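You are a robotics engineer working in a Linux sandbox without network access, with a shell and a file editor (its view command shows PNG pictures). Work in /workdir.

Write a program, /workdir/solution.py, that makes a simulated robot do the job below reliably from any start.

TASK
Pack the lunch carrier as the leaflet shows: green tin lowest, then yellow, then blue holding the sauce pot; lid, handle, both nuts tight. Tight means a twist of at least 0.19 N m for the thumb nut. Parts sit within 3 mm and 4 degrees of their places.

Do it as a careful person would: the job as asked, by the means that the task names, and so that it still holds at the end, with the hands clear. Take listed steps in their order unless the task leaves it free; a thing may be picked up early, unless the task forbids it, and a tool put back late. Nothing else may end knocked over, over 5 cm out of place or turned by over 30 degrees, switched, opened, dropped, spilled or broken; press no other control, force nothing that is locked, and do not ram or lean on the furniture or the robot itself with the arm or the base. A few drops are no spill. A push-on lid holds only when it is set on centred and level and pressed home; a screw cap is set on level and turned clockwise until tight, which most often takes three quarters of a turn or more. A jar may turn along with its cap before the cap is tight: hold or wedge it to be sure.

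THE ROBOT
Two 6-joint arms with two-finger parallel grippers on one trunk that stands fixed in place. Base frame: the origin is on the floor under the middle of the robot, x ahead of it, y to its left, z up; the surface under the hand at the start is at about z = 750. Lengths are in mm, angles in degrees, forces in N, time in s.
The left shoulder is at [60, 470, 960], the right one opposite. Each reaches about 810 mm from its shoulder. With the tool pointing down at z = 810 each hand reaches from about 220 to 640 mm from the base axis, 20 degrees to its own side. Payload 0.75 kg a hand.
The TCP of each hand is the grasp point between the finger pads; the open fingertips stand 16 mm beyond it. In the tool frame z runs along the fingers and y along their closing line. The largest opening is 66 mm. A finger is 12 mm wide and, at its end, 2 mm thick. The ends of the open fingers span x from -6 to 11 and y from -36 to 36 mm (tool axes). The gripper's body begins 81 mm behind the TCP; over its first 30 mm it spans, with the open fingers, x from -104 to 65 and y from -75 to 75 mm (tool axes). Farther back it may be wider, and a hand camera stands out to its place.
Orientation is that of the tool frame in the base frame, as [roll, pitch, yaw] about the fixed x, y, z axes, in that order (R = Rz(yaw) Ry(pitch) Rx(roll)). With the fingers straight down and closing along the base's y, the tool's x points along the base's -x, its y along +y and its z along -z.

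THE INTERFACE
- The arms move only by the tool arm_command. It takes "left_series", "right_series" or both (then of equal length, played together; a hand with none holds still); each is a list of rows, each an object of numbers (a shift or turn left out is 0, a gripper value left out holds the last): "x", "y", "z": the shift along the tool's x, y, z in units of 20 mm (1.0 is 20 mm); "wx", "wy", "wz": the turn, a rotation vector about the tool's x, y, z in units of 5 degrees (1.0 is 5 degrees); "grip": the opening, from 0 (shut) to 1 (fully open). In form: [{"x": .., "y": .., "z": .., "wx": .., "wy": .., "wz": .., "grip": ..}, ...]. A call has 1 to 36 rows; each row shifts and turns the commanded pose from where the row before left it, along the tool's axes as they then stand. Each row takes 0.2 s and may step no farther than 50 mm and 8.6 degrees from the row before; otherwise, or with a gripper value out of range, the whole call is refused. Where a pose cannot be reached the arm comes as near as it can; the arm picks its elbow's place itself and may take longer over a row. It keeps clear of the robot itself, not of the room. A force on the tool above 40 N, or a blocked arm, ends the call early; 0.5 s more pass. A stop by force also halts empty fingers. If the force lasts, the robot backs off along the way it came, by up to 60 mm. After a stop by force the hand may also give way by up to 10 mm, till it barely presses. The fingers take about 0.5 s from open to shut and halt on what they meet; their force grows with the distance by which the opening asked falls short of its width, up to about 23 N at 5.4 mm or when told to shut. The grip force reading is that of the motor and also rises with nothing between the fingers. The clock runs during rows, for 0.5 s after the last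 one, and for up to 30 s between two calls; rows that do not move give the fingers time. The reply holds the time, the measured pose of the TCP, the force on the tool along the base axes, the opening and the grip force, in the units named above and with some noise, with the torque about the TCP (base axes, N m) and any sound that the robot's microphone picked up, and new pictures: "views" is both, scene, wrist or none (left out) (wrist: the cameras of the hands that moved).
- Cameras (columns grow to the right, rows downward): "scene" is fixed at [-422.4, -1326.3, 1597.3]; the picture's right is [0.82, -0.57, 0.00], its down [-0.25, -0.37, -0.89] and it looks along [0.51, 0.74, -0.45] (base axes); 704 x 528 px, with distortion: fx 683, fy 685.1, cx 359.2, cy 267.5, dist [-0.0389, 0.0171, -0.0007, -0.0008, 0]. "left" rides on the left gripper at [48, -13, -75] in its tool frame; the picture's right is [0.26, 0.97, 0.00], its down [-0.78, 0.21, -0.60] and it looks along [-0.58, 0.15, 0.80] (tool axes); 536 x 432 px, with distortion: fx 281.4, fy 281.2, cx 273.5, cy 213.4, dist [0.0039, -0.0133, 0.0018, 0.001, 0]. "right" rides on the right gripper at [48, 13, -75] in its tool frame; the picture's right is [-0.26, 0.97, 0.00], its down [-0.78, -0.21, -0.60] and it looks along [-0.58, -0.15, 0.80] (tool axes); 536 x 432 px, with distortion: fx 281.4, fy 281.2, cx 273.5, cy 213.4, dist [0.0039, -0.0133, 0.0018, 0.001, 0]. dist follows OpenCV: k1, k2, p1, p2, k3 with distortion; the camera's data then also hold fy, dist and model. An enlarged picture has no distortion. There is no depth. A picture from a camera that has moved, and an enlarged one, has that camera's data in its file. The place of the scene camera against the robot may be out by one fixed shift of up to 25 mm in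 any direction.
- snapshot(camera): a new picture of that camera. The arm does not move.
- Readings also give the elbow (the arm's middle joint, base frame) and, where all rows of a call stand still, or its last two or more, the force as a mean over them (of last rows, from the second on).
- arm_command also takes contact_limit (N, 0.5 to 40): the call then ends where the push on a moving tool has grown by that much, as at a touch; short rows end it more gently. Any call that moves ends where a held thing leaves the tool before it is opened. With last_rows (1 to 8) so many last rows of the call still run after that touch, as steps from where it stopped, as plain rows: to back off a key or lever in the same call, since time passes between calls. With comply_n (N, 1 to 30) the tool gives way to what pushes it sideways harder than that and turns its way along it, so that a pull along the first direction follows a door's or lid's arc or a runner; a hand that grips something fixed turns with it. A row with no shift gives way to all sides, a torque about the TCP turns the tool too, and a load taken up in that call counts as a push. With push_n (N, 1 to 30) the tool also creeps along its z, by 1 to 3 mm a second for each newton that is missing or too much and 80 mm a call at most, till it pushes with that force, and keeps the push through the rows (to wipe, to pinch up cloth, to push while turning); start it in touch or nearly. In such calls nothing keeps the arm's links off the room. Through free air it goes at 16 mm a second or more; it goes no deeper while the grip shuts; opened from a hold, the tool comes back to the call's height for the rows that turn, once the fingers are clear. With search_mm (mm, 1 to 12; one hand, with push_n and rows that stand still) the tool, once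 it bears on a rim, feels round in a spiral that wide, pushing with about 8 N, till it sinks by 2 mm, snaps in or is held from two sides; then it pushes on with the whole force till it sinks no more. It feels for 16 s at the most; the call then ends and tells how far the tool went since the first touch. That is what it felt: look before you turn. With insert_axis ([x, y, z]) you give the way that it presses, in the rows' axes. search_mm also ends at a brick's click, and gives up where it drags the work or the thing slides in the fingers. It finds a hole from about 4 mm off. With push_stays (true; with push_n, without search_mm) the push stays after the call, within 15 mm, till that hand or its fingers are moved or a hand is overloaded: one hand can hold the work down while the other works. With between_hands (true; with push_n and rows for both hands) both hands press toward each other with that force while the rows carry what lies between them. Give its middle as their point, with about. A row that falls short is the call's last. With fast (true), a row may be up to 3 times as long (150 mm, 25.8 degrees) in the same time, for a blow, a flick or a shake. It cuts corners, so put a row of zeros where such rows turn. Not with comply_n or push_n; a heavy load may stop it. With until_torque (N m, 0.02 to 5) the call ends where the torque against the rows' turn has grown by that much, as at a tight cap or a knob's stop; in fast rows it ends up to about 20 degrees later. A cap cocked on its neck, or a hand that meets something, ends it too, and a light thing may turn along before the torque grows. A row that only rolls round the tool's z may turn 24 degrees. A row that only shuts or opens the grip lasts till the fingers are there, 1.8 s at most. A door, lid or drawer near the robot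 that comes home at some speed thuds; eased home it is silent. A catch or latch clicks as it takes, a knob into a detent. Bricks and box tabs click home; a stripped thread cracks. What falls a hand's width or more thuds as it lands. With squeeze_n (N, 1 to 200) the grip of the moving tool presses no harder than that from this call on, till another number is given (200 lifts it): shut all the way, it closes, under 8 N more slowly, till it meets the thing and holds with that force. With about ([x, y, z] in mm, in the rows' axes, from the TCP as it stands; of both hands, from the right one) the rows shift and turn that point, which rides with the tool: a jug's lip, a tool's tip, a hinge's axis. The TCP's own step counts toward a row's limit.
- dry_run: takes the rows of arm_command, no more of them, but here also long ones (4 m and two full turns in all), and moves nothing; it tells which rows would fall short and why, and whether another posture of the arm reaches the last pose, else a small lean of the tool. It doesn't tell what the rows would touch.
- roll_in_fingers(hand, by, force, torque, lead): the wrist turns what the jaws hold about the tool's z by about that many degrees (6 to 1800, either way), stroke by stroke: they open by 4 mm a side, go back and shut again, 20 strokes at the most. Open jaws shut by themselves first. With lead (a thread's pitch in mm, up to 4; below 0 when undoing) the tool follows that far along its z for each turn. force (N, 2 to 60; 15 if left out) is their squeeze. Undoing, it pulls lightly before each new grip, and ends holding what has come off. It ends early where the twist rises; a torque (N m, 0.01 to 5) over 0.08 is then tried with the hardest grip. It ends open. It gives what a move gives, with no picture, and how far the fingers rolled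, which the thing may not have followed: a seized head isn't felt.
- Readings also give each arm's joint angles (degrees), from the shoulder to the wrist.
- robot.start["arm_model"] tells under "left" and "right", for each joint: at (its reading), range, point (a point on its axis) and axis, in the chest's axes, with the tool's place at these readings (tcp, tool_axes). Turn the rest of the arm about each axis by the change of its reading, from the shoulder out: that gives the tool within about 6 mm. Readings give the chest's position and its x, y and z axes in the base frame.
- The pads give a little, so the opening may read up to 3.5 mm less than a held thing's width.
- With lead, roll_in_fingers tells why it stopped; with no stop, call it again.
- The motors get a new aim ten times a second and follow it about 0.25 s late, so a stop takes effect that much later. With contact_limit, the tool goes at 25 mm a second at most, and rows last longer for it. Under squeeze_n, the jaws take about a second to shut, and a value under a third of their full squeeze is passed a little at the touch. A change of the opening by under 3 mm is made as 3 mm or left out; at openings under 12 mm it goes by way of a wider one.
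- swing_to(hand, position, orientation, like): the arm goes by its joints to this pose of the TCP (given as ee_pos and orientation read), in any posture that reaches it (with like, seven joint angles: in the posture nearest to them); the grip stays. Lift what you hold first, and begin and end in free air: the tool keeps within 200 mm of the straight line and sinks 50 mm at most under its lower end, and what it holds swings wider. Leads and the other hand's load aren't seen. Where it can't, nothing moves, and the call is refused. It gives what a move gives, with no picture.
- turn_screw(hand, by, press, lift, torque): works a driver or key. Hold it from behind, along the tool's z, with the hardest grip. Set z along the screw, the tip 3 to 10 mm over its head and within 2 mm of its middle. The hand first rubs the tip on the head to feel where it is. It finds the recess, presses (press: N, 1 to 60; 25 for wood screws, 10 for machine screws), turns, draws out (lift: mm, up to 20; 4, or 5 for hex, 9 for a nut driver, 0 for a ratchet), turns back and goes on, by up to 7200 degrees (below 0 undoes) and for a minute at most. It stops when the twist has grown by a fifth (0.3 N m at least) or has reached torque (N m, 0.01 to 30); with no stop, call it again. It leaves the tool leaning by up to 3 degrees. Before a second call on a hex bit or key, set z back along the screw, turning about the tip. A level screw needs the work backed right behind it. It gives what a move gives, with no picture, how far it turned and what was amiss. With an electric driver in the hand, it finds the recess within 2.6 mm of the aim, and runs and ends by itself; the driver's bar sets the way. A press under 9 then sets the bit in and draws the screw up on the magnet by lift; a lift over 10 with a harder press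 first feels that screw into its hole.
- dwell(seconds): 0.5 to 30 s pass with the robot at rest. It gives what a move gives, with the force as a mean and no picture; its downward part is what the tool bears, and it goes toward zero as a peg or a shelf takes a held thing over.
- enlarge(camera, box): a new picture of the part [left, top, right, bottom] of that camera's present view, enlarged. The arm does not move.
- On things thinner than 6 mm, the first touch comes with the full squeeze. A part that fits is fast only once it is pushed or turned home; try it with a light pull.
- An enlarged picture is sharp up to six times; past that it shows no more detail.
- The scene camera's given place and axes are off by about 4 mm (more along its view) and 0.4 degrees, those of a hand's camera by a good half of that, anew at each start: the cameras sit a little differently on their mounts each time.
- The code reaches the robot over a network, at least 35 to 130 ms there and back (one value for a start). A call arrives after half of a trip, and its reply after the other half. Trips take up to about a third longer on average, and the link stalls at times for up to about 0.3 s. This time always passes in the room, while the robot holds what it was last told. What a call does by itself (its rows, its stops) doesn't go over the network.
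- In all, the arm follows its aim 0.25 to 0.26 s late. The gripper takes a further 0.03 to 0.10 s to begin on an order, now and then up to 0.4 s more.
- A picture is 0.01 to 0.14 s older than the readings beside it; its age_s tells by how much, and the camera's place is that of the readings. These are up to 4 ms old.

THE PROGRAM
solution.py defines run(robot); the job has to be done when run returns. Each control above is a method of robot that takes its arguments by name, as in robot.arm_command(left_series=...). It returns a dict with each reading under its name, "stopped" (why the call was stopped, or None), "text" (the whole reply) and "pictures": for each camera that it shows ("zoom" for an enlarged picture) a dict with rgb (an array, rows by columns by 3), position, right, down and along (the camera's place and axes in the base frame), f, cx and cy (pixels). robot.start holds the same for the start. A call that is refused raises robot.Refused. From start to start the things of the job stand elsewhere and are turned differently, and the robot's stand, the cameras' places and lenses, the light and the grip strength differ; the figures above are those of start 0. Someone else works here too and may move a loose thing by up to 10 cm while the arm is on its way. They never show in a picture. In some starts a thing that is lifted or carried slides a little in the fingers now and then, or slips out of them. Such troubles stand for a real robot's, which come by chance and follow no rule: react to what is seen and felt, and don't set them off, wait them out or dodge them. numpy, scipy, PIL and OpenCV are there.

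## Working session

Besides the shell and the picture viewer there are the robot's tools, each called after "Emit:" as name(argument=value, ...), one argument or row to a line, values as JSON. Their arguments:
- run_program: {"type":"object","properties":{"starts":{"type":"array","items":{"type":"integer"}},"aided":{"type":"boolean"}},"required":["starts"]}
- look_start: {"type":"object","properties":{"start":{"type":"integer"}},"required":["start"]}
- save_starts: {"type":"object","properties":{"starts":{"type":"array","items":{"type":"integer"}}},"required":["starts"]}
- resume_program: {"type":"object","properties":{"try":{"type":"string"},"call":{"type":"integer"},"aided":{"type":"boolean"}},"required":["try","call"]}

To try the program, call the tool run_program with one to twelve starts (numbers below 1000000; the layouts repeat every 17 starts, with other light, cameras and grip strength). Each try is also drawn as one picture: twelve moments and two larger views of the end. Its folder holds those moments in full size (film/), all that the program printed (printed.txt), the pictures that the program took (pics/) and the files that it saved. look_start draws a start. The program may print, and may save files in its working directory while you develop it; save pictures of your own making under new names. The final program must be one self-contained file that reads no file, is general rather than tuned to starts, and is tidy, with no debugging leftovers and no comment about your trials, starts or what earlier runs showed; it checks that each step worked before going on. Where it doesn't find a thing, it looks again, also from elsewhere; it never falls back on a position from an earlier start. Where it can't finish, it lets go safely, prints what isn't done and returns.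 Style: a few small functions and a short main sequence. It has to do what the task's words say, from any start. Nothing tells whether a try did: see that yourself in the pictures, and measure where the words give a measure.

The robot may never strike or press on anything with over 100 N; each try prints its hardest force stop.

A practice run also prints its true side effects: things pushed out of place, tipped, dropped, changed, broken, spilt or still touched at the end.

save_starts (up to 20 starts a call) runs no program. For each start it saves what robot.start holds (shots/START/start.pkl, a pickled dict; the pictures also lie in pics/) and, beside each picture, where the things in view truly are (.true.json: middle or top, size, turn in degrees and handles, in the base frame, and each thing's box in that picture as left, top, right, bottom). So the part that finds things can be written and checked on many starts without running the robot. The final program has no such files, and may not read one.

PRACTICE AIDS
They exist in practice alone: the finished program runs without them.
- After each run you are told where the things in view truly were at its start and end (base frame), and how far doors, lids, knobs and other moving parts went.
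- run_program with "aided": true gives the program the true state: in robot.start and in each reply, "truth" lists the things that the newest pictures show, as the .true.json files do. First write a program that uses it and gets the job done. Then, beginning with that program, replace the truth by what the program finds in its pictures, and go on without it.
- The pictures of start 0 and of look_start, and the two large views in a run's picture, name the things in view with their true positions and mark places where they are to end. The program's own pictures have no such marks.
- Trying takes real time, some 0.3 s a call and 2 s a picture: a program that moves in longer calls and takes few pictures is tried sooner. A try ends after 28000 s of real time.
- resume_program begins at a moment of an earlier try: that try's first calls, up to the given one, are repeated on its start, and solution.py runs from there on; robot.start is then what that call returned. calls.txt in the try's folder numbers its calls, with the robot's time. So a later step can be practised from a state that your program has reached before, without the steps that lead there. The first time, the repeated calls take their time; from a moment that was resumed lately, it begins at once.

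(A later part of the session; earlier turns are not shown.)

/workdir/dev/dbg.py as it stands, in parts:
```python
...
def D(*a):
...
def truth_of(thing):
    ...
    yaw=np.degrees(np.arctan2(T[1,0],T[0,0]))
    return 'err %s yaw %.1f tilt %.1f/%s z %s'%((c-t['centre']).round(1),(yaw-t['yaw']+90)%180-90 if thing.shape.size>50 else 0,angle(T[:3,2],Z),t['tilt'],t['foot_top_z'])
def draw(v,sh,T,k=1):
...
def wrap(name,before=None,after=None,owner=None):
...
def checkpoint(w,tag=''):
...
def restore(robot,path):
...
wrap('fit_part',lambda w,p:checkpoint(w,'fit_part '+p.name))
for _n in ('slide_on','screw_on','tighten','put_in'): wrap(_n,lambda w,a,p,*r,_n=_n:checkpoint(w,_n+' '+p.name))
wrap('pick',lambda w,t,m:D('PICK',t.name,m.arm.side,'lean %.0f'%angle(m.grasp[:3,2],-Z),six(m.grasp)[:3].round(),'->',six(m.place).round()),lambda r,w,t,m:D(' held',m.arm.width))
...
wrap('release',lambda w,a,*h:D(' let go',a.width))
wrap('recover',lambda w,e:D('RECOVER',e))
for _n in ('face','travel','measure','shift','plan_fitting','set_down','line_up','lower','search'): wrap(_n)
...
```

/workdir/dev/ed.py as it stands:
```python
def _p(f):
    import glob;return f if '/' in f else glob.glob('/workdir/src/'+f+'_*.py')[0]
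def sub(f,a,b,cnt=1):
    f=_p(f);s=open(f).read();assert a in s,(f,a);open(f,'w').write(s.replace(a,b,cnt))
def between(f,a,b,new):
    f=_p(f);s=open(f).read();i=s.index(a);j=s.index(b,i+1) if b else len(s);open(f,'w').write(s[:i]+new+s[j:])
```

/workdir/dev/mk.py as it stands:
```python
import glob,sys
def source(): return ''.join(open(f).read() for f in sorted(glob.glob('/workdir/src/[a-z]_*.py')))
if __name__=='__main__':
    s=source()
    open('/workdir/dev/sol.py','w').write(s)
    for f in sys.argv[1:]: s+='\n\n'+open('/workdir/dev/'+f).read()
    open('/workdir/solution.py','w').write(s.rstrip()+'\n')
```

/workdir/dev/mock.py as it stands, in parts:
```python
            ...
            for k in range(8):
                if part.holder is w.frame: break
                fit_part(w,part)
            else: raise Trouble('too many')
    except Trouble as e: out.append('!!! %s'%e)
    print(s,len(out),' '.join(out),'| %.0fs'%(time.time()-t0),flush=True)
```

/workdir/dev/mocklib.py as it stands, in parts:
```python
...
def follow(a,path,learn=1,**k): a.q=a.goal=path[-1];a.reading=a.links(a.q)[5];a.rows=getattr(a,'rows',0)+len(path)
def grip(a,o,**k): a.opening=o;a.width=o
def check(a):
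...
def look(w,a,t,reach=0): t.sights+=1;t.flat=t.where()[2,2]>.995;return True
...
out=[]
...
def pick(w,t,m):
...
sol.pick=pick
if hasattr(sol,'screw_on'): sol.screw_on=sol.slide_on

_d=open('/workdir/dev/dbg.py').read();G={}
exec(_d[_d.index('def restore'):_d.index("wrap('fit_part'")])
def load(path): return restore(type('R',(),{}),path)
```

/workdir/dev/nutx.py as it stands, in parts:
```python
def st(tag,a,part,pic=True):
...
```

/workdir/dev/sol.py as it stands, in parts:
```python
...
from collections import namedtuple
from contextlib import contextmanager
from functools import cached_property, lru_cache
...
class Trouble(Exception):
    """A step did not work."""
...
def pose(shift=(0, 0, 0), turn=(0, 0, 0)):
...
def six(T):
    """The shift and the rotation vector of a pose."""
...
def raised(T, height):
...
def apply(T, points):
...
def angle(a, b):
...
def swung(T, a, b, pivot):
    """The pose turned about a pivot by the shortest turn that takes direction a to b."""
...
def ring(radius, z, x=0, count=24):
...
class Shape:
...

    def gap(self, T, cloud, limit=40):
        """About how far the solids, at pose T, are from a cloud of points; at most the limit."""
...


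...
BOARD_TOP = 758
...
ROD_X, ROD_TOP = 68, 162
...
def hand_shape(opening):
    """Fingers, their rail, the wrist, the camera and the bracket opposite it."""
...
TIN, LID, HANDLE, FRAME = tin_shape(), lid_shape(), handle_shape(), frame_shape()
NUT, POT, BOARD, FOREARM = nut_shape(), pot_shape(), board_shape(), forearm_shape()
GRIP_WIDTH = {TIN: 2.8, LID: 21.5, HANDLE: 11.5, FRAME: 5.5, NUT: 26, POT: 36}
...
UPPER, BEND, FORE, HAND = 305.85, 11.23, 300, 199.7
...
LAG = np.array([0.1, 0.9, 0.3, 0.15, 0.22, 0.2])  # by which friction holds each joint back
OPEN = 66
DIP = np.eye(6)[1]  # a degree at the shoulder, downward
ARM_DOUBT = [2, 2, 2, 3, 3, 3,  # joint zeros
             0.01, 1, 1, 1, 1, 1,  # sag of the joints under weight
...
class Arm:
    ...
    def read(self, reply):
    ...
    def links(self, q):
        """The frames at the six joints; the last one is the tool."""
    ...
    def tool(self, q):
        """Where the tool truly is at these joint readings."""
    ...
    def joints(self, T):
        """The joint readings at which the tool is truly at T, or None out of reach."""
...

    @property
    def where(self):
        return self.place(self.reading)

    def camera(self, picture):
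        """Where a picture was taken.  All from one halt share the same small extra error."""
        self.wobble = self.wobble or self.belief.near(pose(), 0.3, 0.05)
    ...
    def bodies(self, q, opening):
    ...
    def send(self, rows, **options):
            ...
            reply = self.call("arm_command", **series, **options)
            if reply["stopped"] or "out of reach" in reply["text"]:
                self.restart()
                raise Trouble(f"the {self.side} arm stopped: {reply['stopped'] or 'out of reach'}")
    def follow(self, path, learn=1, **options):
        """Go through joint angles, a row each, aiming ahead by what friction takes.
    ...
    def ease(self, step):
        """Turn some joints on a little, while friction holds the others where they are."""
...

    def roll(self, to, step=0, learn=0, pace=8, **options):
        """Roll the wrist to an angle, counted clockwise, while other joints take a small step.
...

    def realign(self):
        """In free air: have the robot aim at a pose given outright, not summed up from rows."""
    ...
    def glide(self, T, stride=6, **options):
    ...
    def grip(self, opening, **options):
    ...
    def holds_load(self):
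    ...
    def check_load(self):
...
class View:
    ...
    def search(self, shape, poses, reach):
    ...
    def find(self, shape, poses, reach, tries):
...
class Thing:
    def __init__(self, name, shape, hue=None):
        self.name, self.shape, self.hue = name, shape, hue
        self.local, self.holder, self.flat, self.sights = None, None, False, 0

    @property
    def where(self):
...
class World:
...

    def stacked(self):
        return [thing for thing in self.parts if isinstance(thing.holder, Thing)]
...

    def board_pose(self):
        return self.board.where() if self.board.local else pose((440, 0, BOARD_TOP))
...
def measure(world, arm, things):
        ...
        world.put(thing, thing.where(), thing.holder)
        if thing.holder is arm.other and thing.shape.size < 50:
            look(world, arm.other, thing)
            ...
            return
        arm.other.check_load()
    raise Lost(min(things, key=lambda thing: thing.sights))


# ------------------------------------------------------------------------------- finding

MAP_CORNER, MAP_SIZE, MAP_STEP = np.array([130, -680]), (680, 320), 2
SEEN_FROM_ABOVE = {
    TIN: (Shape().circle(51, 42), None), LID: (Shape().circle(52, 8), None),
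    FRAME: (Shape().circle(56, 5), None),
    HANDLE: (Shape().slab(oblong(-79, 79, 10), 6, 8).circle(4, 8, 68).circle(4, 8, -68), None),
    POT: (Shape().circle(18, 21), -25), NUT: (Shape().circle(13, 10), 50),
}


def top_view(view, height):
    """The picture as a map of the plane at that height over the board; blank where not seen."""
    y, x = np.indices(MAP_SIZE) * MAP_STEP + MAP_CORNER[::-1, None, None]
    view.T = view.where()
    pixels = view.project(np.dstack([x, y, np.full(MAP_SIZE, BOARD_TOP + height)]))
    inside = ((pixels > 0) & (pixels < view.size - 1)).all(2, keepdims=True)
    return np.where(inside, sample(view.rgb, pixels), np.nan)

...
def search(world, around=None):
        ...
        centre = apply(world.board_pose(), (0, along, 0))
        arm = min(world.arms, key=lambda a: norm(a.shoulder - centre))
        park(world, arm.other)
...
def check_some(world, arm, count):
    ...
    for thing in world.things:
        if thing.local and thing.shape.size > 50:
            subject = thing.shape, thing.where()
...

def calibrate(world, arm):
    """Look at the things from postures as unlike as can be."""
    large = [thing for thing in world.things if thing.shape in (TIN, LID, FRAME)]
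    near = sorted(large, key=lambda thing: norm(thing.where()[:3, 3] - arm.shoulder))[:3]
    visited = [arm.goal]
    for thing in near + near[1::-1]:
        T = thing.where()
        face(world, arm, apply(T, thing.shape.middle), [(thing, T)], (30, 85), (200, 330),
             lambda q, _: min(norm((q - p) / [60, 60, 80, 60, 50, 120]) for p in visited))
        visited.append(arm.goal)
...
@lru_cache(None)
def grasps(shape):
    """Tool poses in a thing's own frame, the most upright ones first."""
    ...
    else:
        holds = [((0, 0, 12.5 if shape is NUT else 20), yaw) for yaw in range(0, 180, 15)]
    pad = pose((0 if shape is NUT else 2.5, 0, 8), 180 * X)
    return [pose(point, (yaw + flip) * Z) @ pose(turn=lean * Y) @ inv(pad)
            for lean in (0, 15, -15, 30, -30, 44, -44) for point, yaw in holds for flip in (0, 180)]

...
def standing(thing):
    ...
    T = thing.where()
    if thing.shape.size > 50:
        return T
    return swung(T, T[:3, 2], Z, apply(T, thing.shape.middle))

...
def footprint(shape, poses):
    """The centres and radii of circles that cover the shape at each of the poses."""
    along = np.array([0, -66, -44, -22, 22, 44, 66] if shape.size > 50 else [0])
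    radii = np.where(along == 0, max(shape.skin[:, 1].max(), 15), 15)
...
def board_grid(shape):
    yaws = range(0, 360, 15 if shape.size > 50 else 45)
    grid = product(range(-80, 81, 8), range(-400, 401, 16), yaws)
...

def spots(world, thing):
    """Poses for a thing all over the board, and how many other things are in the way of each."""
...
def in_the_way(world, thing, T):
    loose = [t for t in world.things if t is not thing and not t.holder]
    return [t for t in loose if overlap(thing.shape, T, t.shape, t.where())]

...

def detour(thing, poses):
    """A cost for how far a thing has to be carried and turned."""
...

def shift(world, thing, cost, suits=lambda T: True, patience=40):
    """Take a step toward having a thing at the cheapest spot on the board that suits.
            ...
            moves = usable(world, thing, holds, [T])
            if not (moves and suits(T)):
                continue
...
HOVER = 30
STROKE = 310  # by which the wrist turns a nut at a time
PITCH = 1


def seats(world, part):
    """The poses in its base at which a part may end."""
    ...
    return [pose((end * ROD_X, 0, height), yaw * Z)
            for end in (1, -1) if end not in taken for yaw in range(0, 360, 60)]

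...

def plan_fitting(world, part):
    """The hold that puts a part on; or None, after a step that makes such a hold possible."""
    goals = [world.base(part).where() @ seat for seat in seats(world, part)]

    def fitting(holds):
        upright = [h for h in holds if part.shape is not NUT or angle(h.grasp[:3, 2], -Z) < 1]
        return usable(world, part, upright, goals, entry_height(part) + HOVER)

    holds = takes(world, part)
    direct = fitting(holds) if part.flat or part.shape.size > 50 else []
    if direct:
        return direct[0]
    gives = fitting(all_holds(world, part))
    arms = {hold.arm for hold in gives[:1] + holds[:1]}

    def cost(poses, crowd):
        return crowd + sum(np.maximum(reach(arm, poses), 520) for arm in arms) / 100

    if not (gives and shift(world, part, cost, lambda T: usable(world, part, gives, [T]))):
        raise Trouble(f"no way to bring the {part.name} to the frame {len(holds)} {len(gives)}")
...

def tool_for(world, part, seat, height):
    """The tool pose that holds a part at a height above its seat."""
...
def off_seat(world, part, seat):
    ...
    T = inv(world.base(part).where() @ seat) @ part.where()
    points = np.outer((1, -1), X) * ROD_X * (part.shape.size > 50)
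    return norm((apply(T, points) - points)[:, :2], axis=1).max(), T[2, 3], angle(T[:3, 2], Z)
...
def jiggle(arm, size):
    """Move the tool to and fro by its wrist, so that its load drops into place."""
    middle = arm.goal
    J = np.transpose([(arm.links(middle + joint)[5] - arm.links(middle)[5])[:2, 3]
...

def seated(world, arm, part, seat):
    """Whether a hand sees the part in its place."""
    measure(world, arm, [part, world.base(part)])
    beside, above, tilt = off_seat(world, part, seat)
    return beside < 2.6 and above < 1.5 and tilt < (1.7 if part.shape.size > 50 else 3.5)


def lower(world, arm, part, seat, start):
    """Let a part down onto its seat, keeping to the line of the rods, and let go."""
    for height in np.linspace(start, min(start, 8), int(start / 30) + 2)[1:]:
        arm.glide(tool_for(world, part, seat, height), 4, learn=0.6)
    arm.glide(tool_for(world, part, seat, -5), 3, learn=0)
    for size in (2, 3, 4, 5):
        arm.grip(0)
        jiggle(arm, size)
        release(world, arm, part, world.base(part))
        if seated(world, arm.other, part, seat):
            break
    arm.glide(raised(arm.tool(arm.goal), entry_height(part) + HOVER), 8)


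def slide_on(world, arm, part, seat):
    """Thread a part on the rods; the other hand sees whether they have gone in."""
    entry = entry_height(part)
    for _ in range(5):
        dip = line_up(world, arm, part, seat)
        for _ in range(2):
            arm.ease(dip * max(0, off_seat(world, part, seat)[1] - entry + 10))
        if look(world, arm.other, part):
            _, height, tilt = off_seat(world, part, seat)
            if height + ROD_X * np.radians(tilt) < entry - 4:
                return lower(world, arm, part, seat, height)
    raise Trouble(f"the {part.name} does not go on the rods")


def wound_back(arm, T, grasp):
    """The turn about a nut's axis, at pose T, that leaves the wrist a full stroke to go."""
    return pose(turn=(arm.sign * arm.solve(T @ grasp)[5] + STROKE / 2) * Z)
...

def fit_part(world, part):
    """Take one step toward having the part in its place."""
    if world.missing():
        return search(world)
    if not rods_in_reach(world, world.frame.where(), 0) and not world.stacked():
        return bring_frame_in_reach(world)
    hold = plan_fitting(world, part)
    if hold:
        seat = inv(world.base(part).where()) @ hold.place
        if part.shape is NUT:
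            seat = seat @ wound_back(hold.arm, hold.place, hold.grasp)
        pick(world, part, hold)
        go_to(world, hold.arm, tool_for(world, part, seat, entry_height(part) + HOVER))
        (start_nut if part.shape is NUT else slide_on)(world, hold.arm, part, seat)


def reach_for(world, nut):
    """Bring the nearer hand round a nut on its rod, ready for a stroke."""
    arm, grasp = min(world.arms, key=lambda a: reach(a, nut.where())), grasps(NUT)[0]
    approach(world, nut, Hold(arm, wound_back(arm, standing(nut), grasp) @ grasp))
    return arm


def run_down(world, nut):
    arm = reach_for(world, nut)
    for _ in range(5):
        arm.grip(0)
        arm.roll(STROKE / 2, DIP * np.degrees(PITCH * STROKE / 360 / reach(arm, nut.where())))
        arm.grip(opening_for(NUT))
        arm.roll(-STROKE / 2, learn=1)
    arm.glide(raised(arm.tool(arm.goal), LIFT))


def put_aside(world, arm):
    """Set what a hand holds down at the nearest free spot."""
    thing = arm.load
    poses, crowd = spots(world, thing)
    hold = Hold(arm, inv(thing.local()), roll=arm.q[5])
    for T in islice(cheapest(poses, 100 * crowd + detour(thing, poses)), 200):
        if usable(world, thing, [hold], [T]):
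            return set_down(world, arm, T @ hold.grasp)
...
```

View /workdir/tmp/s.png

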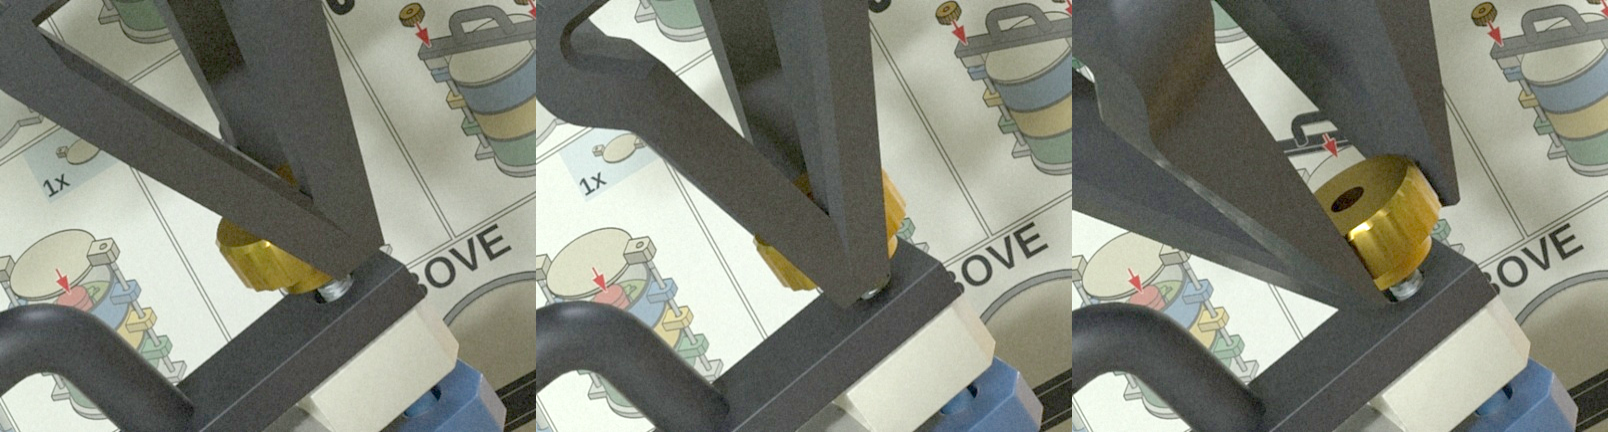

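```bash
cd /workdir && python - <<'E'
import sys; sys.path.insert(0,'dev')
from ed import *
between('d','    def roll(','    def realign','''    def sway(self, shifts):
        """The steps of the wrist's joints that move the tool sideways by these shifts."""
        J = [(self.links(self.goal + step)[5] - self.links(self.goal)[5])[:2, 3]
             for step in np.diag([0, 0, 0, 1, 1, 0])]
        return shifts @ np.linalg.pinv(J)

    def roll(self, to, step=0, learn=0, **options):
        """Turn about the pads to a wrist angle, counted clockwise, with a step of other joints.

        The rolling shakes those free of friction, so they aim ahead only if they are to move.
        """
        end = np.r_[self.goal[:5], self.sign * to] + step
        path = np.linspace(self.goal, end, int(abs(end - self.goal).max() / 8) + 2)
        pads = np.array([self.links(q)[5][:2, 0] * PAD[0] for q in path])
        self.way = np.sign(end - self.goal)
        self.follow((path + self.sway(pads[0] - pads))[1:], learn, **options)

''')
sub('d','OPEN = 66\n','OPEN = 66\nPAD = np.array([3, 0, 8])  # middle of the fingertips\n')
sub('i','(0, 0, 12.5 if','(0, 0, 11 if')
sub('i','pose((0 if shape is NUT else 2.5, 0, 8), 180 * X)','pose(PAD, 180 * X)')
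between('k','    middle = arm.goal','def seated','''    star = arm.sway(ring(size, 0, count=7)[np.arange(8) * 3 % 7, :2])
    arm.follow([*(arm.goal + star.repeat(2, axis=0)), arm.goal], learn=0)


''')
E
cat > dev/resume.py <<'E'
w=restore(robot,'/workdir/runs/028_start9/cp_683.pkl');exec(open('/workdir/dev/nutx.py').read())
part=w.parts[7];a=w.arms[0]
def own():
    v=snap(w,a,part,part.where(),12);f=v.find(NUT,[part.where()],12,2)
    if f: D('   nut in tool',six(inv(a.where())@f.T@pose(9*Z))[:3],'%.2f'%f.share)
def up(): a.grip(35);a.glide(raised(a.tool(a.goal),LIFT))
up()
a=reach_for(w,part);a.grip(0);st('shut',a,part);own()
for tq in (0.24,0.24):
    try: a.roll(a.goal[5]*a.sign+48,until_torque=tq)
    except Trouble: pass
    st('t %.2f'%tq,a,part);own()
for k in range(5):
    a.roll(a.goal[5]*a.sign+2);st('t',a,part)
up();park(w,a)
part=w.parts[6]
a=reach_for(w,part)
face(w,a.other,part.where()[:3,3],[(part,part.where())],(20,50),(330,400))
for k in range(3):
    a.grip(0);st('shut',a,part);own()
    try: a.roll(155,DIP*.1,until_torque=.24)
    except Trouble: break
    st('t',a,part);own()
    a.grip(35);a.roll(-155,learn=1)
st('t',a,part);own()
for k in range(5):
    a.roll(a.goal[5]*a.sign+2);st('t',a,part)
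E
python dev/mk.py log.py dbg.py
```

```text
(no output)
```

Emit:
resume_program(
  try="028_start9",
  call=683,
  aided=true,
)

```text
start 9: the program ran to its end; ended at 1483 s after 39 calls; force stops 0; side effects: none; picture: runs/031_start9/film.png
truly, at the start (base frame, mm): carrier frame middle [430.0, -64.0, 839.0], turned -90.0 degrees; green food tin middle [435.0, 121.0, 779.0], turned -90.0 degrees; yellow food tin middle [351.0, -249.0, 779.0], turned -90.0 degrees; blue food tin middle [413.0, 310.0, 779.0], turned 33.0 degrees; red sauce pot middle [296.0, 61.0, 769.0], turned 35.0 degrees; carrier lid middle [460.0, -433.0, 768.0], turned 12.0 degrees; carrier handle middle [320.0, -59.0, 781.0], turned -90.0 degrees; thumb nut middle [436.0, -176.0, 765.0], turned -13.0 degrees; thumb nut middle [497.0, -248.0, 765.0], turned -66.0 degrees; long bamboo board middle [395.0, -64.0, 754.0], turned -90.0 degrees; rice crumb middle [562.0, -226.0, 753.0], turned -90.0 degrees; rice crumb middle [590.0, -202.0, 753.0], turned -20.0 degrees; lunch leaflet middle [613.0, -35.0, 874.0], turned -90.0 degrees; rice crumb middle [622.0, -214.0, 753.0], turned -170.0 degrees; dirty spoon middle [730.0, -311.0, 766.0], turned 1.0 degrees; swirl plate middle [710.0, -342.0, 761.0], turned -90.0 degrees
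truly, at the end (base frame, mm): carrier frame middle [356.0, -26.0, 839.0], turned -123.0 degrees; green food tin middle [355.0, -27.0, 787.0], turned -124.0 degrees; yellow food tin middle [355.0, -27.0, 825.0], turned -123.0 degrees; blue food tin middle [356.0, -27.0, 863.0], turned 57.0 degrees; carrier lid middle [355.0, -26.0, 889.0], turned 57.0 degrees; carrier handle middle [356.0, -26.0, 922.0], turned -123.0 degrees; thumb nut middle [393.0, 30.0, 914.0], turned -5.0 degrees; thumb nut middle [318.0, -83.0, 915.0], turned 87.0 degrees; long bamboo board middle [396.0, -63.0, 754.0], turned -90.0 degrees; lunch leaflet middle [613.0, -35.0, 874.0], turned -90.0 degrees; rice crumb middle [562.0, -226.0, 753.0], turned -90.0 degrees; rice crumb middle [590.0, -202.0, 753.0], turned -20.0 degrees; rice crumb middle [622.0, -214.0, 753.0], turned -170.0 degrees; dirty teaspoon middle [763.0, -196.0, 790.0], turned -104.0 degrees; blue pattern bowl middle [778.0, -165.0, 776.0], turned -90.0 degrees; dirty spoon middle [730.0, -311.0, 766.0], turned 1.0 degrees
^^^^^^^^^^^^^^^^^^^^^^
  File "solution.py", line 1285, in approach
    raise Lost(thing)
<run_path>.Lost: lost the nut
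```

```bash
cd /workdir && awk '$1+0>=594' runs/031*/dbg.txt | cut -c1-200 | sed 's/  */ /g;s/; the commanded.*//'
```

```text
 687 1440 saw nut l 0.78/85 n 3 [386.7 34.7 907.7] err [-2.3 1.7 0.7] yaw 0.0 tilt 0.3/0 z [907.0, 921.0]
 697 1453 trimmed in 8 [0.9 0. 0.5] w 35.4
 699 1454 shut q6 -153.1 lag -0.3 [390.2 34.1 926.1] w 24.8 F [0.5, -1.5, 8.1] M [0.12, 0.22, 0.01] [(ame, [411, -31, 839], -71, 0), (nut, [390, 33, 914], 80, 0), (889, 0)]
 700 1454 nut in tool [ 1.38 0.72 11.49] 0.90
 701 1458 !! send the left arm stopped: stopped in row 7 (left hand): the torque grew by the amount asked
 702 1458 t 0.24 q6 -115.2 lag -0.0 [393.5 33.1 926.5] w 24.6 F [-3.4, 3.8, -4.2] M [-0.16, -0.03, -0.13] [(ame, [407, -33, 839], -77, 0), (nut, [392, 33, 914], 50, 0), (889, 0)]
 703 1458 nut in tool [ 1.64 0.41 11.6 ] 0.92
 705 1462 t 0.24 q6 -68.3 lag 1.1 [396. 30.2 926.6] w 24.6 F [2.9, -4.3, 1.4] M [0.25, 0.13, 0.21] [(ame, [363, -31, 839], -117, 0), (nut, [394, 30, 914], 5, 0), (889, 1)]
 706 1462 nut in tool [ 1.7 -0.31 11.92] 0.89
 708 1463 t q6 -66.9 lag 1.7 [395.9 29.9 926.6] w 24.6 F [0.9, -0.8, -1.0] M [-0.04, 0.1, 0.26] [(ame, [362, -30, 839], -117, 0), (nut, [394, 30, 914], 3, 0), (889, 1)]
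 710 1464 t q6 -64.4 lag 1.2 [395.5 30.5 926.6] w 24.6 F [-5.4, 5.3, -5.6] M [0.0, 0.03, 0.27] [(ame, [360, -28, 839], -119, 0), (nut, [393, 31, 914], 1, 0), (889, 0)]
 712 1465 t q6 -62.8 lag 1.6 [395.5 30.4 926.6] w 24.6 F [-5.4, 5.1, -4.6] M [0.02, 0.04, 0.27] [(ame, [359, -28, 839], -120, 0), (nut, [393, 31, 914], -1, 0), (889, 0)]
 714 1466 t q6 -60.5 lag 1.3 [395.5 30.2 926.6] w 24.6 F [-1.0, -0.7, -1.1] M [0.08, 0.13, 0.27] [(ame, [357, -27, 839], -122, 0), (nut, [393, 31, 914], -3, 0), (889, 0)]
 716 1467 t q6 -58.4 lag 1.2 [395.5 29.9 926.6] w 24.6 F [3.9, -6.1, 2.4] M [0.26, 0.15, 0.23] [(ame, [356, -26, 839], -123, 0), (nut, [393, 30, 914], -5, 0), (889, 0)]
 722 1483 no fit NUT [429. -95. 911.] 0.09/90
 722 1483 Traceback (most recent call last):
 722 1483 == checkpoint END cpu 2 unknowns 144
```

```bash
cd /workdir && cat > dev/moved.py <<'E'
import pickle,sys,glob,numpy as np
for d in sorted(sum([glob.glob('/workdir/runs/%s*'%a) for a in sys.argv[1:]],[])):
    try: f=open(d+'/log.pkl','rb')
    except OSError: continue
    last={};hands=[]
    try:
      while 1:
        n,name,kw,r=pickle.load(f)
        if 'left_ee_pos' in r: hands.append((n,r['time_s'],np.array([r['left_ee_pos'],r['right_ee_pos']])))
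        for t in r.get('truth') or []:
            k=t['name'];c=np.array(t['centre'])
            if not any(x in k for x in ('tin','carrier','sauce')): continue
            if k in last and np.linalg.norm(c-last[k][1])>15:
                ds=[(round(np.linalg.norm(h-last[k][1],axis=1).min()),m,int(tt)) for m,tt,h in hands if m>=last[k][0]]
                if min(ds)[0]>75: print(d[-11:],k,'between',last[k][0],n,last[k][1],'->',c,'nearest hand',min(ds),'first<200',[x for x in ds if x[0]<200][:1])
            last[k]=(n,c)
    except EOFError: pass
E
python dev/moved.py 01 02
```

```text
/010_start1 carrier frame between 15 16 [521. -41. 853.] -> [ 473. -140.  850.] nearest hand (187, 16, 138) first<200 [(187, 16, 138)]
/014_start9 carrier frame between 79 80 [423. -69. 844.] -> [425. -66. 886.] nearest hand (86, 79, 201) first<200 [(86, 79, 201)]
/017_start9 blue food tin between 34 35 [413. 310. 779.] -> [391. 256. 779.] nearest hand (134, 35, 70) first<200 [(134, 35, 70)]
/017_start9 carrier frame between 77 78 [421. -70. 845.] -> [424. -64. 885.] nearest hand (88, 77, 186) first<200 [(88, 77, 186)]
/020_start9 carrier frame between 83 84 [430. -62. 839.] -> [422. -66. 853.] nearest hand (86, 83, 203) first<200 [(86, 83, 203)]
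/020_start9 carrier frame between 84 85 [422. -66. 853.] -> [423. -65. 885.] nearest hand (87, 84, 205) first<200 [(87, 84, 205)]
/023_start9 carrier frame between 526 527 [406. -32. 839.] -> [398. -19. 839.] nearest hand (118, 527, 1005) first<200 [(118, 527, 1005)]
/027_start9 carrier frame between 630 631 [409. -32. 839.] -> [395.  -5. 860.] nearest hand (148, 631, 1265) first<200 [(148, 631, 1265)]
/027_start9 green food tin between 630 631 [409. -33. 786.] -> [382.   6. 811.] nearest hand (197, 631, 1265) first<200 [(197, 631, 1265)]
/027_start9 yellow food tin between 630 631 [409. -32. 824.] -> [392.  -3. 847.] nearest hand (161, 631, 1265) first<200 [(161, 631, 1265)]
/027_start9 blue food tin between 630 631 [409. -32. 862.] -> [402. -11. 882.] nearest hand (127, 631, 1265) first<200 [(127, 631, 1265)]
/027_start9 carrier lid between 630 631 [409. -32. 889.] -> [408. -17. 907.] nearest hand (105, 631, 1265) first<200 [(105, 631, 1265)]
/027_start9 carrier handle between 630 631 [409. -31. 922.] -> [418. -24. 938.] nearest hand (82, 631, 1265) first<200 [(82, 631, 1265)]
/027_start9 carrier frame between 631 632 [395.  -5. 860.] -> [360.  60. 867.] nearest hand (117, 631, 1265) first<200 [(117, 631, 1265)]
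/027_start9 green food tin between 631 632 [382.   6. 811.] -> [372.  92. 827.] nearest hand (161, 631, 1265) first<200 [(161, 631, 1265)]
/027_start9 yellow food tin between 631 632 [392.  -3. 847.] -> [363.  68. 856.] nearest hand (128, 631, 1265) first<200 [(128, 631, 1265)]
/027_start9 blue food tin between 631 632 [402. -11. 882.] -> [354.  44. 884.] nearest hand (99, 631, 1265) first<200 [(99, 631, 1265)]
/027_start9 carrier lid between 631 632 [408. -17. 907.] -> [347.  28. 903.] nearest hand (82, 631, 1265) first<200 [(82, 631, 1265)]
/027_start9 carrier frame between 632 633 [360.  60. 867.] -> [396.  19. 868.] nearest hand (119, 632, 1273) first<200 [(119, 632, 1273)]
/027_start9 green food tin between 632 633 [372.  92. 827.] -> [392.  44. 822.] nearest hand (164, 632, 1273) first<200 [(164, 632, 1273)]
/027_start9 yellow food tin between 632 633 [363.  68. 856.] -> [395.  25. 855.] nearest hand (130, 632, 1273) first<200 [(130, 632, 1273)]
/027_start9 blue food tin between 632 633 [354.  44. 884.] -> [399.   7. 887.] nearest hand (101, 632, 1273) first<200 [(101, 632, 1273)]
/027_start9 carrier lid between 632 633 [347.  28. 903.] -> [401.  -7. 910.] nearest hand (86, 632, 1273) first<200 [(86, 632, 1273)]
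/027_start9 carrier frame between 654 655 [394.  20. 866.] -> [381.  27. 880.] nearest hand (135, 655, 1327) first<200 [(135, 655, 1327)]
/027_start9 green food tin between 654 655 [391.  43. 819.] -> [375.  54. 835.] nearest hand (181, 655, 1327) first<200 [(181, 655, 1327)]
/027_start9 yellow food tin between 654 655 [394.  26. 853.] -> [380.  34. 867.] nearest hand (147, 655, 1327) first<200 [(147, 655, 1327)]
/027_start9 blue food tin between 654 655 [397.   8. 887.] -> [385.  14. 899.] nearest hand (117, 655, 1327) first<200 [(117, 655, 1327)]
/027_start9 carrier lid between 654 655 [399.  -4. 910.] -> [388.   0. 921.] nearest hand (99, 655, 1327) first<200 [(99, 655, 1327)]
/027_start9 green food tin between 656 657 [375.  54. 835.] -> [383. -11. 787.] nearest hand (84, 657, 1336) first<200 [(165, 656, 1330)]
```

```bash
cd /workdir && python - <<'E'
import sys,re,glob; sys.path.insert(0,'dev')
from ed import *
sub('a','''    def gap(self''','''    @property
    def small(self):
        """The small parts are round, and the large ones have a lug at each end."""
        return self.size < 50

    def gap(self''')
sub('g','thing.shape.size < 50','thing.shape.small')
sub('h','thing.local and thing.shape.size > 50','thing.local and not thing.shape.small')
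sub('i','''    if thing.shape.size > 50:
        return T
    return swung(T, T[:3, 2], Z, apply(T, thing.shape.middle))''','''    return swung(T, T[:3, 2], Z, apply(T, thing.shape.middle)) if thing.shape.small else T''')
sub('i','[0, -66, -44, -22, 22, 44, 66] if shape.size > 50 else [0]','[0] if shape.small else [0, -66, -44, -22, 22, 44, 66]')
sub('i','15 if shape.size > 50 else 45','360 if shape.small else 15')
sub('i','def grasps(shape):','def grasps(shape, leans=(0, 15, 30, 44)):')
sub('i','''    return [pose(point, (yaw + flip) * Z) @ pose(turn=lean * Y) @ inv(pad)
            for lean in (0, 15, -15, 30, -30, 44, -44) for point, yaw in holds for flip in (0, 180)]''','''    return [pose(point, (yaw + flip) * Z) @ pose(turn=turn * Y) @ inv(pad) for lean in leans
            for turn, (point, yaw), flip in product({lean, -lean}, holds, (0, 180))]''')
sub('d','''            if reply["stopped"] or "out of reach" in reply["text"]:
''','''            if "torque grew" in str(reply["stopped"]):
                self.aim, self.goal = self.reading, self.q
                return
            if reply["stopped"] or "out of reach" in reply["text"]:
''')
sub('g','''            return
        arm.other.check_load()
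    raise Lost(min(things, key=lambda thing: thing.sights))
''','''            return
        arm.other.check_load()
    for thing in things:
        if thing.sights < 2:
            raise Lost(thing)


def review(world, things):
    """See that things still lie where they were."""
    things = sorted(things, key=lambda thing: thing.where()[1, 3])
    while things:
        group = [t for t in things if t.where()[1, 3] - things[0].where()[1, 3] < 200]
        things, centre = things[len(group):], np.mean([t.where()[:3, 3] for t in group], 0)
        arm = world.nearer_arm(centre)
        park(world, arm.other)
        for _ in range(2):
            if group:
                face(world, arm, centre, [(t, t.where()) for t in group], (50, 90), (340, 430))
                group = [thing for thing in group if not look(world, arm, thing)]
        if group:
            raise Lost(group[0])
''')
sub('f','''    def board_pose(self):''','''    def nearer_arm(self, point):
        return min(self.arms, key=lambda arm: norm(apply(arm.seat(), arm.shoulder) - point))

    def board_pose(self):''')
sub('h','min(world.arms, key=lambda a: norm(a.shoulder - centre))','world.nearer_arm(centre)')
sub('f','''None, None, False, 0
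''','''None, None, False, 0
        self.turned = 0  # of a nut, down its thread
''')
between('j','def shift(',None,'''def shift(world, thing, cost, suits=lambda poses: True, patience=40):
    """Take a step toward having a thing at the cheapest spot on the board that suits.

    That is to move it there, or first to move away what lies there.  False if neither can be done.
    """
    holds = takes(world, thing)
    poses, crowd = spots(world, thing)
    costs = cost(poses, crowd) + detour(thing, poses) + strain(holds, poses)
    for T in islice(cheapest(poses, costs), patience):
        blockers = in_the_way(world, thing, T)
        turns = [T @ pose(turn=yaw * Z) for yaw in range(0, 360, 30 if thing.shape.small else 360)]
        with world.imagining(blockers):
            moves = suits(turns[:1]) and usable(world, thing, variety(holds), turns)
        if moves and not blockers:
            hold = moves[0]
            review(world, [t for t in world.loose() if norm((t.where() - T)[:2, 3]) < 200])
            pick(world, thing, hold)
            set_down(world, hold.arm, hold.place @ hold.grasp)
            return True
        if moves and shift(world, blockers[0],
                           lambda p, n: 100 * (n + overlap(blockers[0].shape, p, thing.shape, T))):
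            return True
    return False


''')
sub('j','suits=lambda poses: True','suits=lambda T: True');sub('j','suits(turns[:1])','suits(T)')
sub('j','variety(holds), turns)','holds[::len(holds) * len(turns) // 500 + 1], turns)')
sub('f','''    def stacked(self):''','''    def loose(self):
        return [thing for thing in self.things if thing.local and not thing.holder]

    def stacked(self):''')
sub('i','''    loose = [t for t in world.things if t is not thing and not t.holder]
    return [t for t in loose if overlap(thing.shape, T, t.shape, t.where())]''','''    others = [other for other in world.loose() if other is not thing]
    return [other for other in others if overlap(thing.shape, T, other.shape, other.where())]''')
sub('i','''def detour(''','''def strain(holds, poses):
    """A cost for how far an arm must lean or stretch to hold a thing at each of the poses."""
    costs = np.full(len(poses), np.inf)
    for arm, grasp, *_ in holds:
        wrists = poses[:, :3] @ grasp @ (0, 0, -HAND, 1) + LIFT * Z
        span = norm(wrists - apply(arm.seat(), arm.shoulder), axis=1)
        cost = angle(grasp[:3, 2], -Z) / 40 + np.maximum(span - 560, 0) / 60 + 100 * (span > 592)
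        costs = np.minimum(costs, cost)
    return costs


def detour(''')
between('k','def plan_fitting(','def tool_for','''def plan_fitting(world, part):
    """The hold that puts a part on; or None, after a step that makes such a hold possible."""
    goals = [world.base(part).where() @ seat for seat in seats(world, part)]

    def fitting(holds):
        upright = [h for h in holds if part.shape is not NUT or angle(h.grasp[:3, 2], -Z) < 1]
        return usable(world, part, upright, goals, entry_height(part) + HOVER)

    direct = fitting(takes(world, part)) if part.flat or not part.shape.small else []
    if direct:
        return direct[0]
    gives = fitting(all_holds(world, part))
    if not shift(world, part, lambda poses, crowd: crowd + 2 * strain(gives, poses),
                 lambda T: usable(world, part, gives, [T])):
        raise Trouble(f"no way to bring the {part.name} to the frame")
    return None


''')
sub('k','range(0, 360, 60)]','(0, 180)]')
sub('k',"np.outer((1, -1), X) * ROD_X * (part.shape.size > 50)","np.outer((1, -1), X) * ROD_X * (not part.shape.small)",2)
between('k','def seated(','def wound_back','''def seated(world, arm, part, seat):
    """Whether the part, which this hand has just let go, is seen to be in its place."""
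    if not (part.shape.small and look(world, arm, part)):
        measure(world, arm.other, [part, world.base(part)])
    limits = (4, 3, 3.5) if part.shape.small else (2.6, 1.5, 1.7)
    return np.less(off_seat(world, part, seat), limits).all()


def settle(world, arm, part, seat):
    """Shake a part into its seat and let go."""
    for size in (2, 3, 4, 5):
        arm.grip(0)
        jiggle(arm, size)
        release(world, arm, part, world.base(part))
        if seated(world, arm, part, seat):
            return arm.glide(raised(arm.tool(arm.goal), entry_height(part) + HOVER), 8)
    raise Trouble(f"the {part.name} does not sit right")


def slide_on(world, arm, part, seat):
    """Thread a part on the rods, see that they have gone in, and let it down along them."""
    entry = entry_height(part)
    for _ in range(5):
        dip = line_up(world, arm, part, seat)
        for _ in range(2):
            arm.ease(dip * max(0, off_seat(world, part, seat)[1] - entry + 10))
        seen = look(world, arm if part.shape.small else arm.other, part)
        _, start, tilt = off_seat(world, part, seat)
        if seen and start + min(part.shape.size, ROD_X) * np.radians(tilt) < entry - 4:
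            for height in np.linspace(start, min(start, 8), int(abs(start) / 30) + 2)[1:]:
                arm.glide(tool_for(world, part, seat, height), 4, learn=0.6)
            arm.glide(tool_for(world, part, seat, -5), 3, learn=0)
            return settle(world, arm, part, seat)
    raise Trouble(f"the {part.name} does not go in")


''')
between('k','def fit_part(',None,'''def fit_part(world, part):
    """Take one step toward having the part in its place; tells whether it is there now."""
    if part in world.stacked():
        return refit(world, part)
    if not rods_in_reach(world, world.frame.where(), 0) and not world.stacked():
        return bring_frame_in_reach(world)
    hold = plan_fitting(world, part)
    if hold:
        seat = inv(world.base(part).where()) @ hold.place
        if part.shape is NUT:
            seat = seat @ wound_back(hold.arm, hold.place, hold.grasp)
        pick(world, part, hold)
        go_to(world, hold.arm, tool_for(world, part, seat, entry_height(part) + HOVER))
        (start_nut if part.shape is NUT else slide_on)(world, hold.arm, part, seat)
    return bool(hold)


def refit(world, part):
    """Go back to a part that is on the frame but has not been seen to sit right."""
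    for hold in takes(world, part)[:part.shape is not NUT]:
        seat = max(seats(world, part), key=lambda T: T[:3, 0] @ part.local()[:3, 0])
        park(world, hold.arm.other)
        approach(world, part, hold)
        settle(world, hold.arm, part, seat)
    return True


def reach_for(world, arm, nut):
    """Bring the fingers round a nut on its rod, ready for a stroke."""
    grasp = grasps(NUT)[0]
    approach(world, nut, Hold(arm, wound_back(arm, standing(nut), grasp) @ grasp))


def stroke(arm, nut):
    """Turn a nut on by one stroke, or until it is tight, and wind back; tells how far it went."""
    arm.grip(0)
    if abs(arm.width + 1.5 - GRIP_WIDTH[NUT]) > 2.5:
        raise Trouble("the fingers have missed the nut")
    lead = DIP * np.degrees(PITCH * STROKE / 360 / reach(arm, nut.where()))
    arm.roll(STROKE / 2, lead, until_torque=TORQUE)
    turn = arm.sign * arm.goal[5] + STROKE / 2
    nut.turned += turn
    arm.grip(opening_for(NUT))
    arm.roll(-STROKE / 2, learn=1)
    return turn


def run_down(world, nut):
    """Turn a nut nearly home.  Tight too early, it would lever up the other end of the lid."""
    arm = world.nearer_arm(nut.where()[:3, 3])
    park(world, arm.other)
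    reach_for(world, arm, nut)
    while nut.turned < FREE_TURN and stroke(arm, nut) > STROKE - 5:
        pass
    arm.glide(raised(arm.tool(arm.goal), LIFT))
    return True


@contextmanager
def carrier_held(world, arm, nut):
    """Grip the carrier by a lug for a while, below the sweep of a hand that turns the nut."""
    lid = world.parts[4]
    holds = [Hold(arm, grasp) for grasp in grasps(LID, (45, 60, 75, 88))]
    for hold in usable(world, lid, holds, [raised(lid.where(), h) for h in (-22, -60)], 0):
        tool = hold.place @ hold.grasp
        x, y, z = apply(inv(nut.where()) @ tool, hand_shape(OPEN).skin).T
        clear = (np.hypot(x, y) > np.minimum(25 + 0.8 * z, 125)).all()
        if clear and arm.joints(tool @ pose(-LIFT * Z)) is not None:
            break
    else:
        raise Trouble("no way to hold the carrier")
    arm.grip(opening_for(LID))
    go_to(world, arm, tool @ pose(-LIFT * Z))
    arm.glide(tool @ pose(-20 * Z))
    arm.glide(tool, 4, learn=0)
    trim(arm, lambda q: apply(arm.tool(q) - tool, PAD), 1.5, 3)
    arm.grip(0)
    try:
        if arm.width < GRIP_WIDTH[LID] / 2:
            raise Lost(world.frame)
        yield
    finally:
        arm.grip(opening_for(LID))
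        arm.glide(tool @ pose(-LIFT * Z))


def tighten(world, nut):
    """Turn a nut until, with a fresh grip, it stops the wrist almost at once."""
    arm = world.nearer_arm(nut.where()[:3, 3])
    park(world, arm)
    measure(world, arm.other, [world.parts[4], world.frame])
    with carrier_held(world, arm.other, nut):
        reach_for(world, arm, nut)
        tight = any(stroke(arm, nut) < 30 for _ in range(5))
        arm.glide(raised(arm.tool(arm.goal), LIFT))
    return tight


''')
sub('k','PITCH = 1\n','PITCH = 1\nFREE_TURN = 1500  # after the first stroke, leaves a nut about a pitch above the handle\nTORQUE = 0.26  # N m, well over the 0.19 asked for\n')
open('src/l_main.py','w').write('''# ---------------------------------------------------------------- when something goes wrong


def put_aside(world, arm):
    """Set what a hand holds down at the nearest free spot."""
    thing = arm.load
    poses, crowd = spots(world, thing)
    hold = Hold(arm, inv(thing.local()), roll=arm.q[5])
    for T in islice(cheapest(poses, 100 * crowd + detour(thing, poses)), 300):
        for move in usable(world, thing, [hold], turns_of(thing.shape, T)):
            return set_down(world, arm, move.place @ move.grasp)
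    raise Trouble(f"no room to set down the {thing.name}")


def back_off(world, arm):
    """Open a hand that holds no load, and lift it clear of the rods and of what is round it."""
    if not arm.load and arm.opening == 0:
        arm.grip(min(OPEN, arm.width + 12))
    height = LIFT
    if arm.load and norm((arm.load.where() - world.frame.where())[:2, 3]) < 100:
        height = BOARD_TOP + ROD_TOP + HOVER - arm.load.where()[2, 3]
    if arm.opening != OPEN and arm.reading[2, 3] < BOARD_TOP + 230:
        arm.follow([lifted(arm, arm.goal, h) for h in np.arange(4, max(height, 5), 4)])


def find_carrier(world):
    """Find the frame again by the uppermost large part on it."""
    top = [part for part in world.stacked() if not part.shape.small][-1]
    T = top.where()
    for arm in world.arms * 2:
        park(world, arm.other)
        face(world, arm, T[:3, 3], [(top, T)], (45, 80), (300, 360))
        view = snap(world, arm, top, T, 60)
        view.bodies = world.bodies(*world.things)
        fit = view.find(top.shape, [T @ pose(turn=a * Z) for a in range(-60, 61, 4)], 100, 5)
        if fit:
            world.put(world.frame, fit.T @ inv(top.local()))
            return measure(world, arm, [top, world.frame])
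    raise Trouble("cannot find the carrier")


def find_again(world, thing):
    """Look for a lost thing: on the frame, if it may have fallen there, and then on the board."""
    if world.stacked() and thing in (world.frame, *world.stacked()):
        return find_carrier(world)
    place = thing.where()[:3, 3]
    if thing.holder and thing in world.parts and norm(place - world.frame.where()[:3, 3]) < 250:
        world.put(thing, world.base(thing).where() @ seats(world, thing)[0], world.base(thing))
        with suppress(Trouble):
            return review(world, [thing])
    thing.local = thing.holder = None
    return search(world, place)


def recover(world, trouble):
    """Get the hands free and clear, and find again what was lost."""
    lost = trouble.thing if isinstance(trouble, Lost) and trouble.thing.local else None
    for arm in world.arms:
        if arm.load and not arm.holds_load():
            arm.load = None
        back_off(world, arm)
    for thing in world.things:
        if thing.holder in world.arms and thing.holder.load:
            park(world, thing.holder.other)
            put_aside(world, thing.holder)
        elif thing.holder in world.arms:
            find_again(world, thing)
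    if lost and (lost in world.loose() or lost in world.stacked()):
        find_again(world, lost)
    search(world)


def persist(world, step, *arguments):
    """Repeat a step until it tells that it is done, recovering from what goes wrong."""
    trouble = None
    for _ in range(10):
        try:
            if trouble:
                recover(world, trouble)
            trouble = None
            if step(world, *arguments):
                return True
        except (Trouble, world.robot.Refused) as error:
            trouble = error
            print(error)
    return False


def withdraw(world):
    for arm in world.arms:
        park(world, arm)
    return True


def run(robot):
    world = World(robot)
    *parts, first, second = world.parts
    steps = [("find the parts", survey),
             *((f"put on the {part.name}", fit_part, part) for part in parts),
             ("put on the first nut", fit_part, first), ("run it down", run_down, first),
             ("put on the second nut", fit_part, second), ("run it down", run_down, second),
             ("tighten the second nut", tighten, second), ("tighten the first nut", tighten, first)]
    while steps and persist(world, *steps[0][1:]):
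        steps.pop(0)
    if steps:
        print("Not done: " + "; ".join(name for name, *_ in steps))
        with suppress(Trouble):
            recover(world, None)
    persist(world, withdraw)
''')
sub('a','import contextmanager','import contextmanager, suppress')
sub('j','''        turns = [T @ pose(turn=yaw * Z) for yaw in range(0, 360, 30 if thing.shape.small else 360)]
''','''        turns = turns_of(thing.shape, T)
''')
sub('i','def spots(','''def turns_of(shape, T):
    """A round thing may be set down turned any way."""
    return [T @ pose(turn=yaw * Z) for yaw in range(0, 360, 30 if shape.small else 360)]


def spots(''')
sub('h','''        calibrate(world, arm)
    world.put(world.board, find_board(views))
''','''        calibrate(world, arm)
    world.put(world.board, find_board(views))
    return True


def check_layout(world):
    review(world, world.things)
    return True
''')
sub('l','("find the parts", survey),','("find the parts", survey), ("check where they lie", check_layout),')
s=open('dev/mocklib.py').read()
s=s.replace("if hasattr(sol,'screw_on'): sol.screw_on=sol.slide_on","""def stroke(a,n): n.turned+=310;return 310 if n.turned<1600 else 5
sol.stroke=stroke
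_go=sol.go_to
def go_to(w,a,T):
    if angle(T[:3,2],-Z)>44.5 and not a.load: out.append('hold:%s%d'%(a.side[0],angle(T[:3,2],-Z)))
    _go(w,a,T)
sol.go_to=go_to""").replace("def grip(a,o,**k): a.opening=o;a.width=o","def grip(a,o,**k): a.opening=o;a.width=o or 22")
open('dev/mocklib.py','w').write(s)
s=open('dev/mock.py').read()
s=s.replace("""                if part.holder is w.frame: break
                fit_part(w,part)
            else: raise Trouble('too many')
""","""                if fit_part(w,part): break
            else: raise Trouble('too many')
        for n in w.parts[:5:-1]: tighten(w,n)
        withdraw(w)
""")
open('dev/mock.py','w').write(s)
E
sed -i 's/thing.shape.size>50/not thing.shape.small/' dev/dbg.py
python - <<'E'
s=open('/workdir/dev/dbg.py').read()
s=s.replace("for _n in ('slide_on','screw_on','tighten','put_in'): wrap(_n,lambda w,a,p,*r,_n=_n:checkpoint(w,_n+' '+p.name))","""for _n in ('slide_on','start_nut'): wrap(_n,lambda w,a,p,*r,_n=_n:checkpoint(w,_n+' '+p.name))
for _n in ('run_down','tighten'): wrap(_n,lambda w,p,_n=_n:checkpoint(w,_n+' '+p.name))
def roll_after(r,a,to,*x,**k):
    L=G['r'].last;D(' roll',a.side[0],'q6 %.0f'%(a.q[5]*a.sign),apply(a.reading,PAD).round(1),'w',a.width,'F',L.get(a.side+'_contact_force'),'Mz',L.get(a.side+'_torque')[2])
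wrap('roll',None,roll_after,Arm)""")
s=s.replace("wrap('recover',lambda w,e:D('RECOVER',e))","wrap('recover',lambda w,e:checkpoint(w,'RECOVER %s'%e))")
open('/workdir/dev/dbg.py','w').write(s)
E
cat > dev/resume.py <<'E'
w=restore(robot,'/workdir/runs/028_start9/cp_683.pkl')
a=w.arms[0]
def peek(r,a,part):
    v=snap(w,a,part,part.where(),12);f=v.find(NUT,[part.where()],12,2)
    tt=[(t['name'][-3:],t['centre'],t['yaw'],t['tilt']) for t in robot.last['truth'] if any(k in t['name'] for k in ('nut','frame','lid'))]
    D('  turn %.0f'%r,f and six(inv(a.where())@f.T@pose(9*Z))[:3],str(tt).replace('.0','').replace("'",''))
wrap('stroke',None,peek)
a.grip(35);a.glide(raised(a.tool(a.goal),LIFT))
for k in (7,6,7): D('TIGHT',tighten(w,w.parts[k]))
withdraw(w)
E
python dev/mk.py log.py dbg.py; (timeout 1500 python dev/mock.py 9 0 1 2 3 4 5 6 7 8 10 11 12 13 14 15 16 > tmp/mock.txt 2>&1 &) ; sleep 45; cat tmp/mock.txt
```

```text
9 12 frame:r0>(411,-32,-60) GREEN:l30 YELLOW:r0 BLUE:l15 SAUCE:r15 LID:r0 HANDLE:r44 NUT:r0 nut:r30>(331,80,-30) NUT:l0 hold:r45 hold:l59 | 25s
```

Emit:
resume_program(
  try="028_start9",
  call=683,
  aided=true,
)

```text
start 9: the program ran to its end; ended at 1467 s after 11 calls; force stops 0; side effects: none; picture: runs/032_start9/film.png
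truly, at the start (base frame, mm): carrier frame middle [430.0, -64.0, 839.0], turned -90.0 degrees; green food tin middle [435.0, 121.0, 779.0], turned -90.0 degrees; yellow food tin middle [351.0, -249.0, 779.0], turned -90.0 degrees; blue food tin middle [413.0, 310.0, 779.0], turned 33.0 degrees; red sauce pot middle [296.0, 61.0, 769.0], turned 35.0 degrees; carrier lid middle [460.0, -433.0, 768.0], turned 12.0 degrees; carrier handle middle [320.0, -59.0, 781.0], turned -90.0 degrees; thumb nut middle [436.0, -176.0, 765.0], turned -13.0 degrees; thumb nut middle [497.0, -248.0, 765.0], turned -66.0 degrees; long bamboo board middle [395.0, -64.0, 754.0], turned -90.0 degrees; rice crumb middle [562.0, -226.0, 753.0], turned -90.0 degrees; rice crumb middle [590.0, -202.0, 753.0], turned -20.0 degrees; lunch leaflet middle [613.0, -35.0, 874.0], turned -90.0 degrees; rice crumb middle [622.0, -214.0, 753.0], turned -170.0 degrees; dirty spoon middle [730.0, -311.0, 766.0], turned 1.0 degrees; swirl plate middle [710.0, -342.0, 761.0], turned -90.0 degrees
truly, at the end (base frame, mm): carrier frame middle [411.0, -31.0, 839.0], turned -71.0 degrees; green food tin middle [411.0, -32.0, 787.0], turned -72.0 degrees; yellow food tin middle [411.0, -32.0, 825.0], turned -71.0 degrees; blue food tin middle [412.0, -32.0, 863.0], turned 109.0 degrees; carrier lid middle [411.0, -32.0, 889.0], turned 109.0 degrees; carrier handle middle [411.0, -30.0, 922.0], turned -71.0 degrees; thumb nut middle [389.0, 33.0, 914.0], turned 80.0 degrees; thumb nut middle [433.0, -96.0, 915.0], turned 139.0 degrees; long bamboo board middle [396.0, -63.0, 754.0], turned -90.0 degrees; lunch leaflet middle [613.0, -35.0, 874.0], turned -90.0 degrees
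{self.side} arm stopped: {reply['stopped'] or 'out of reach'}")
<run_path>.Trouble: the right arm stopped: out of reach
```

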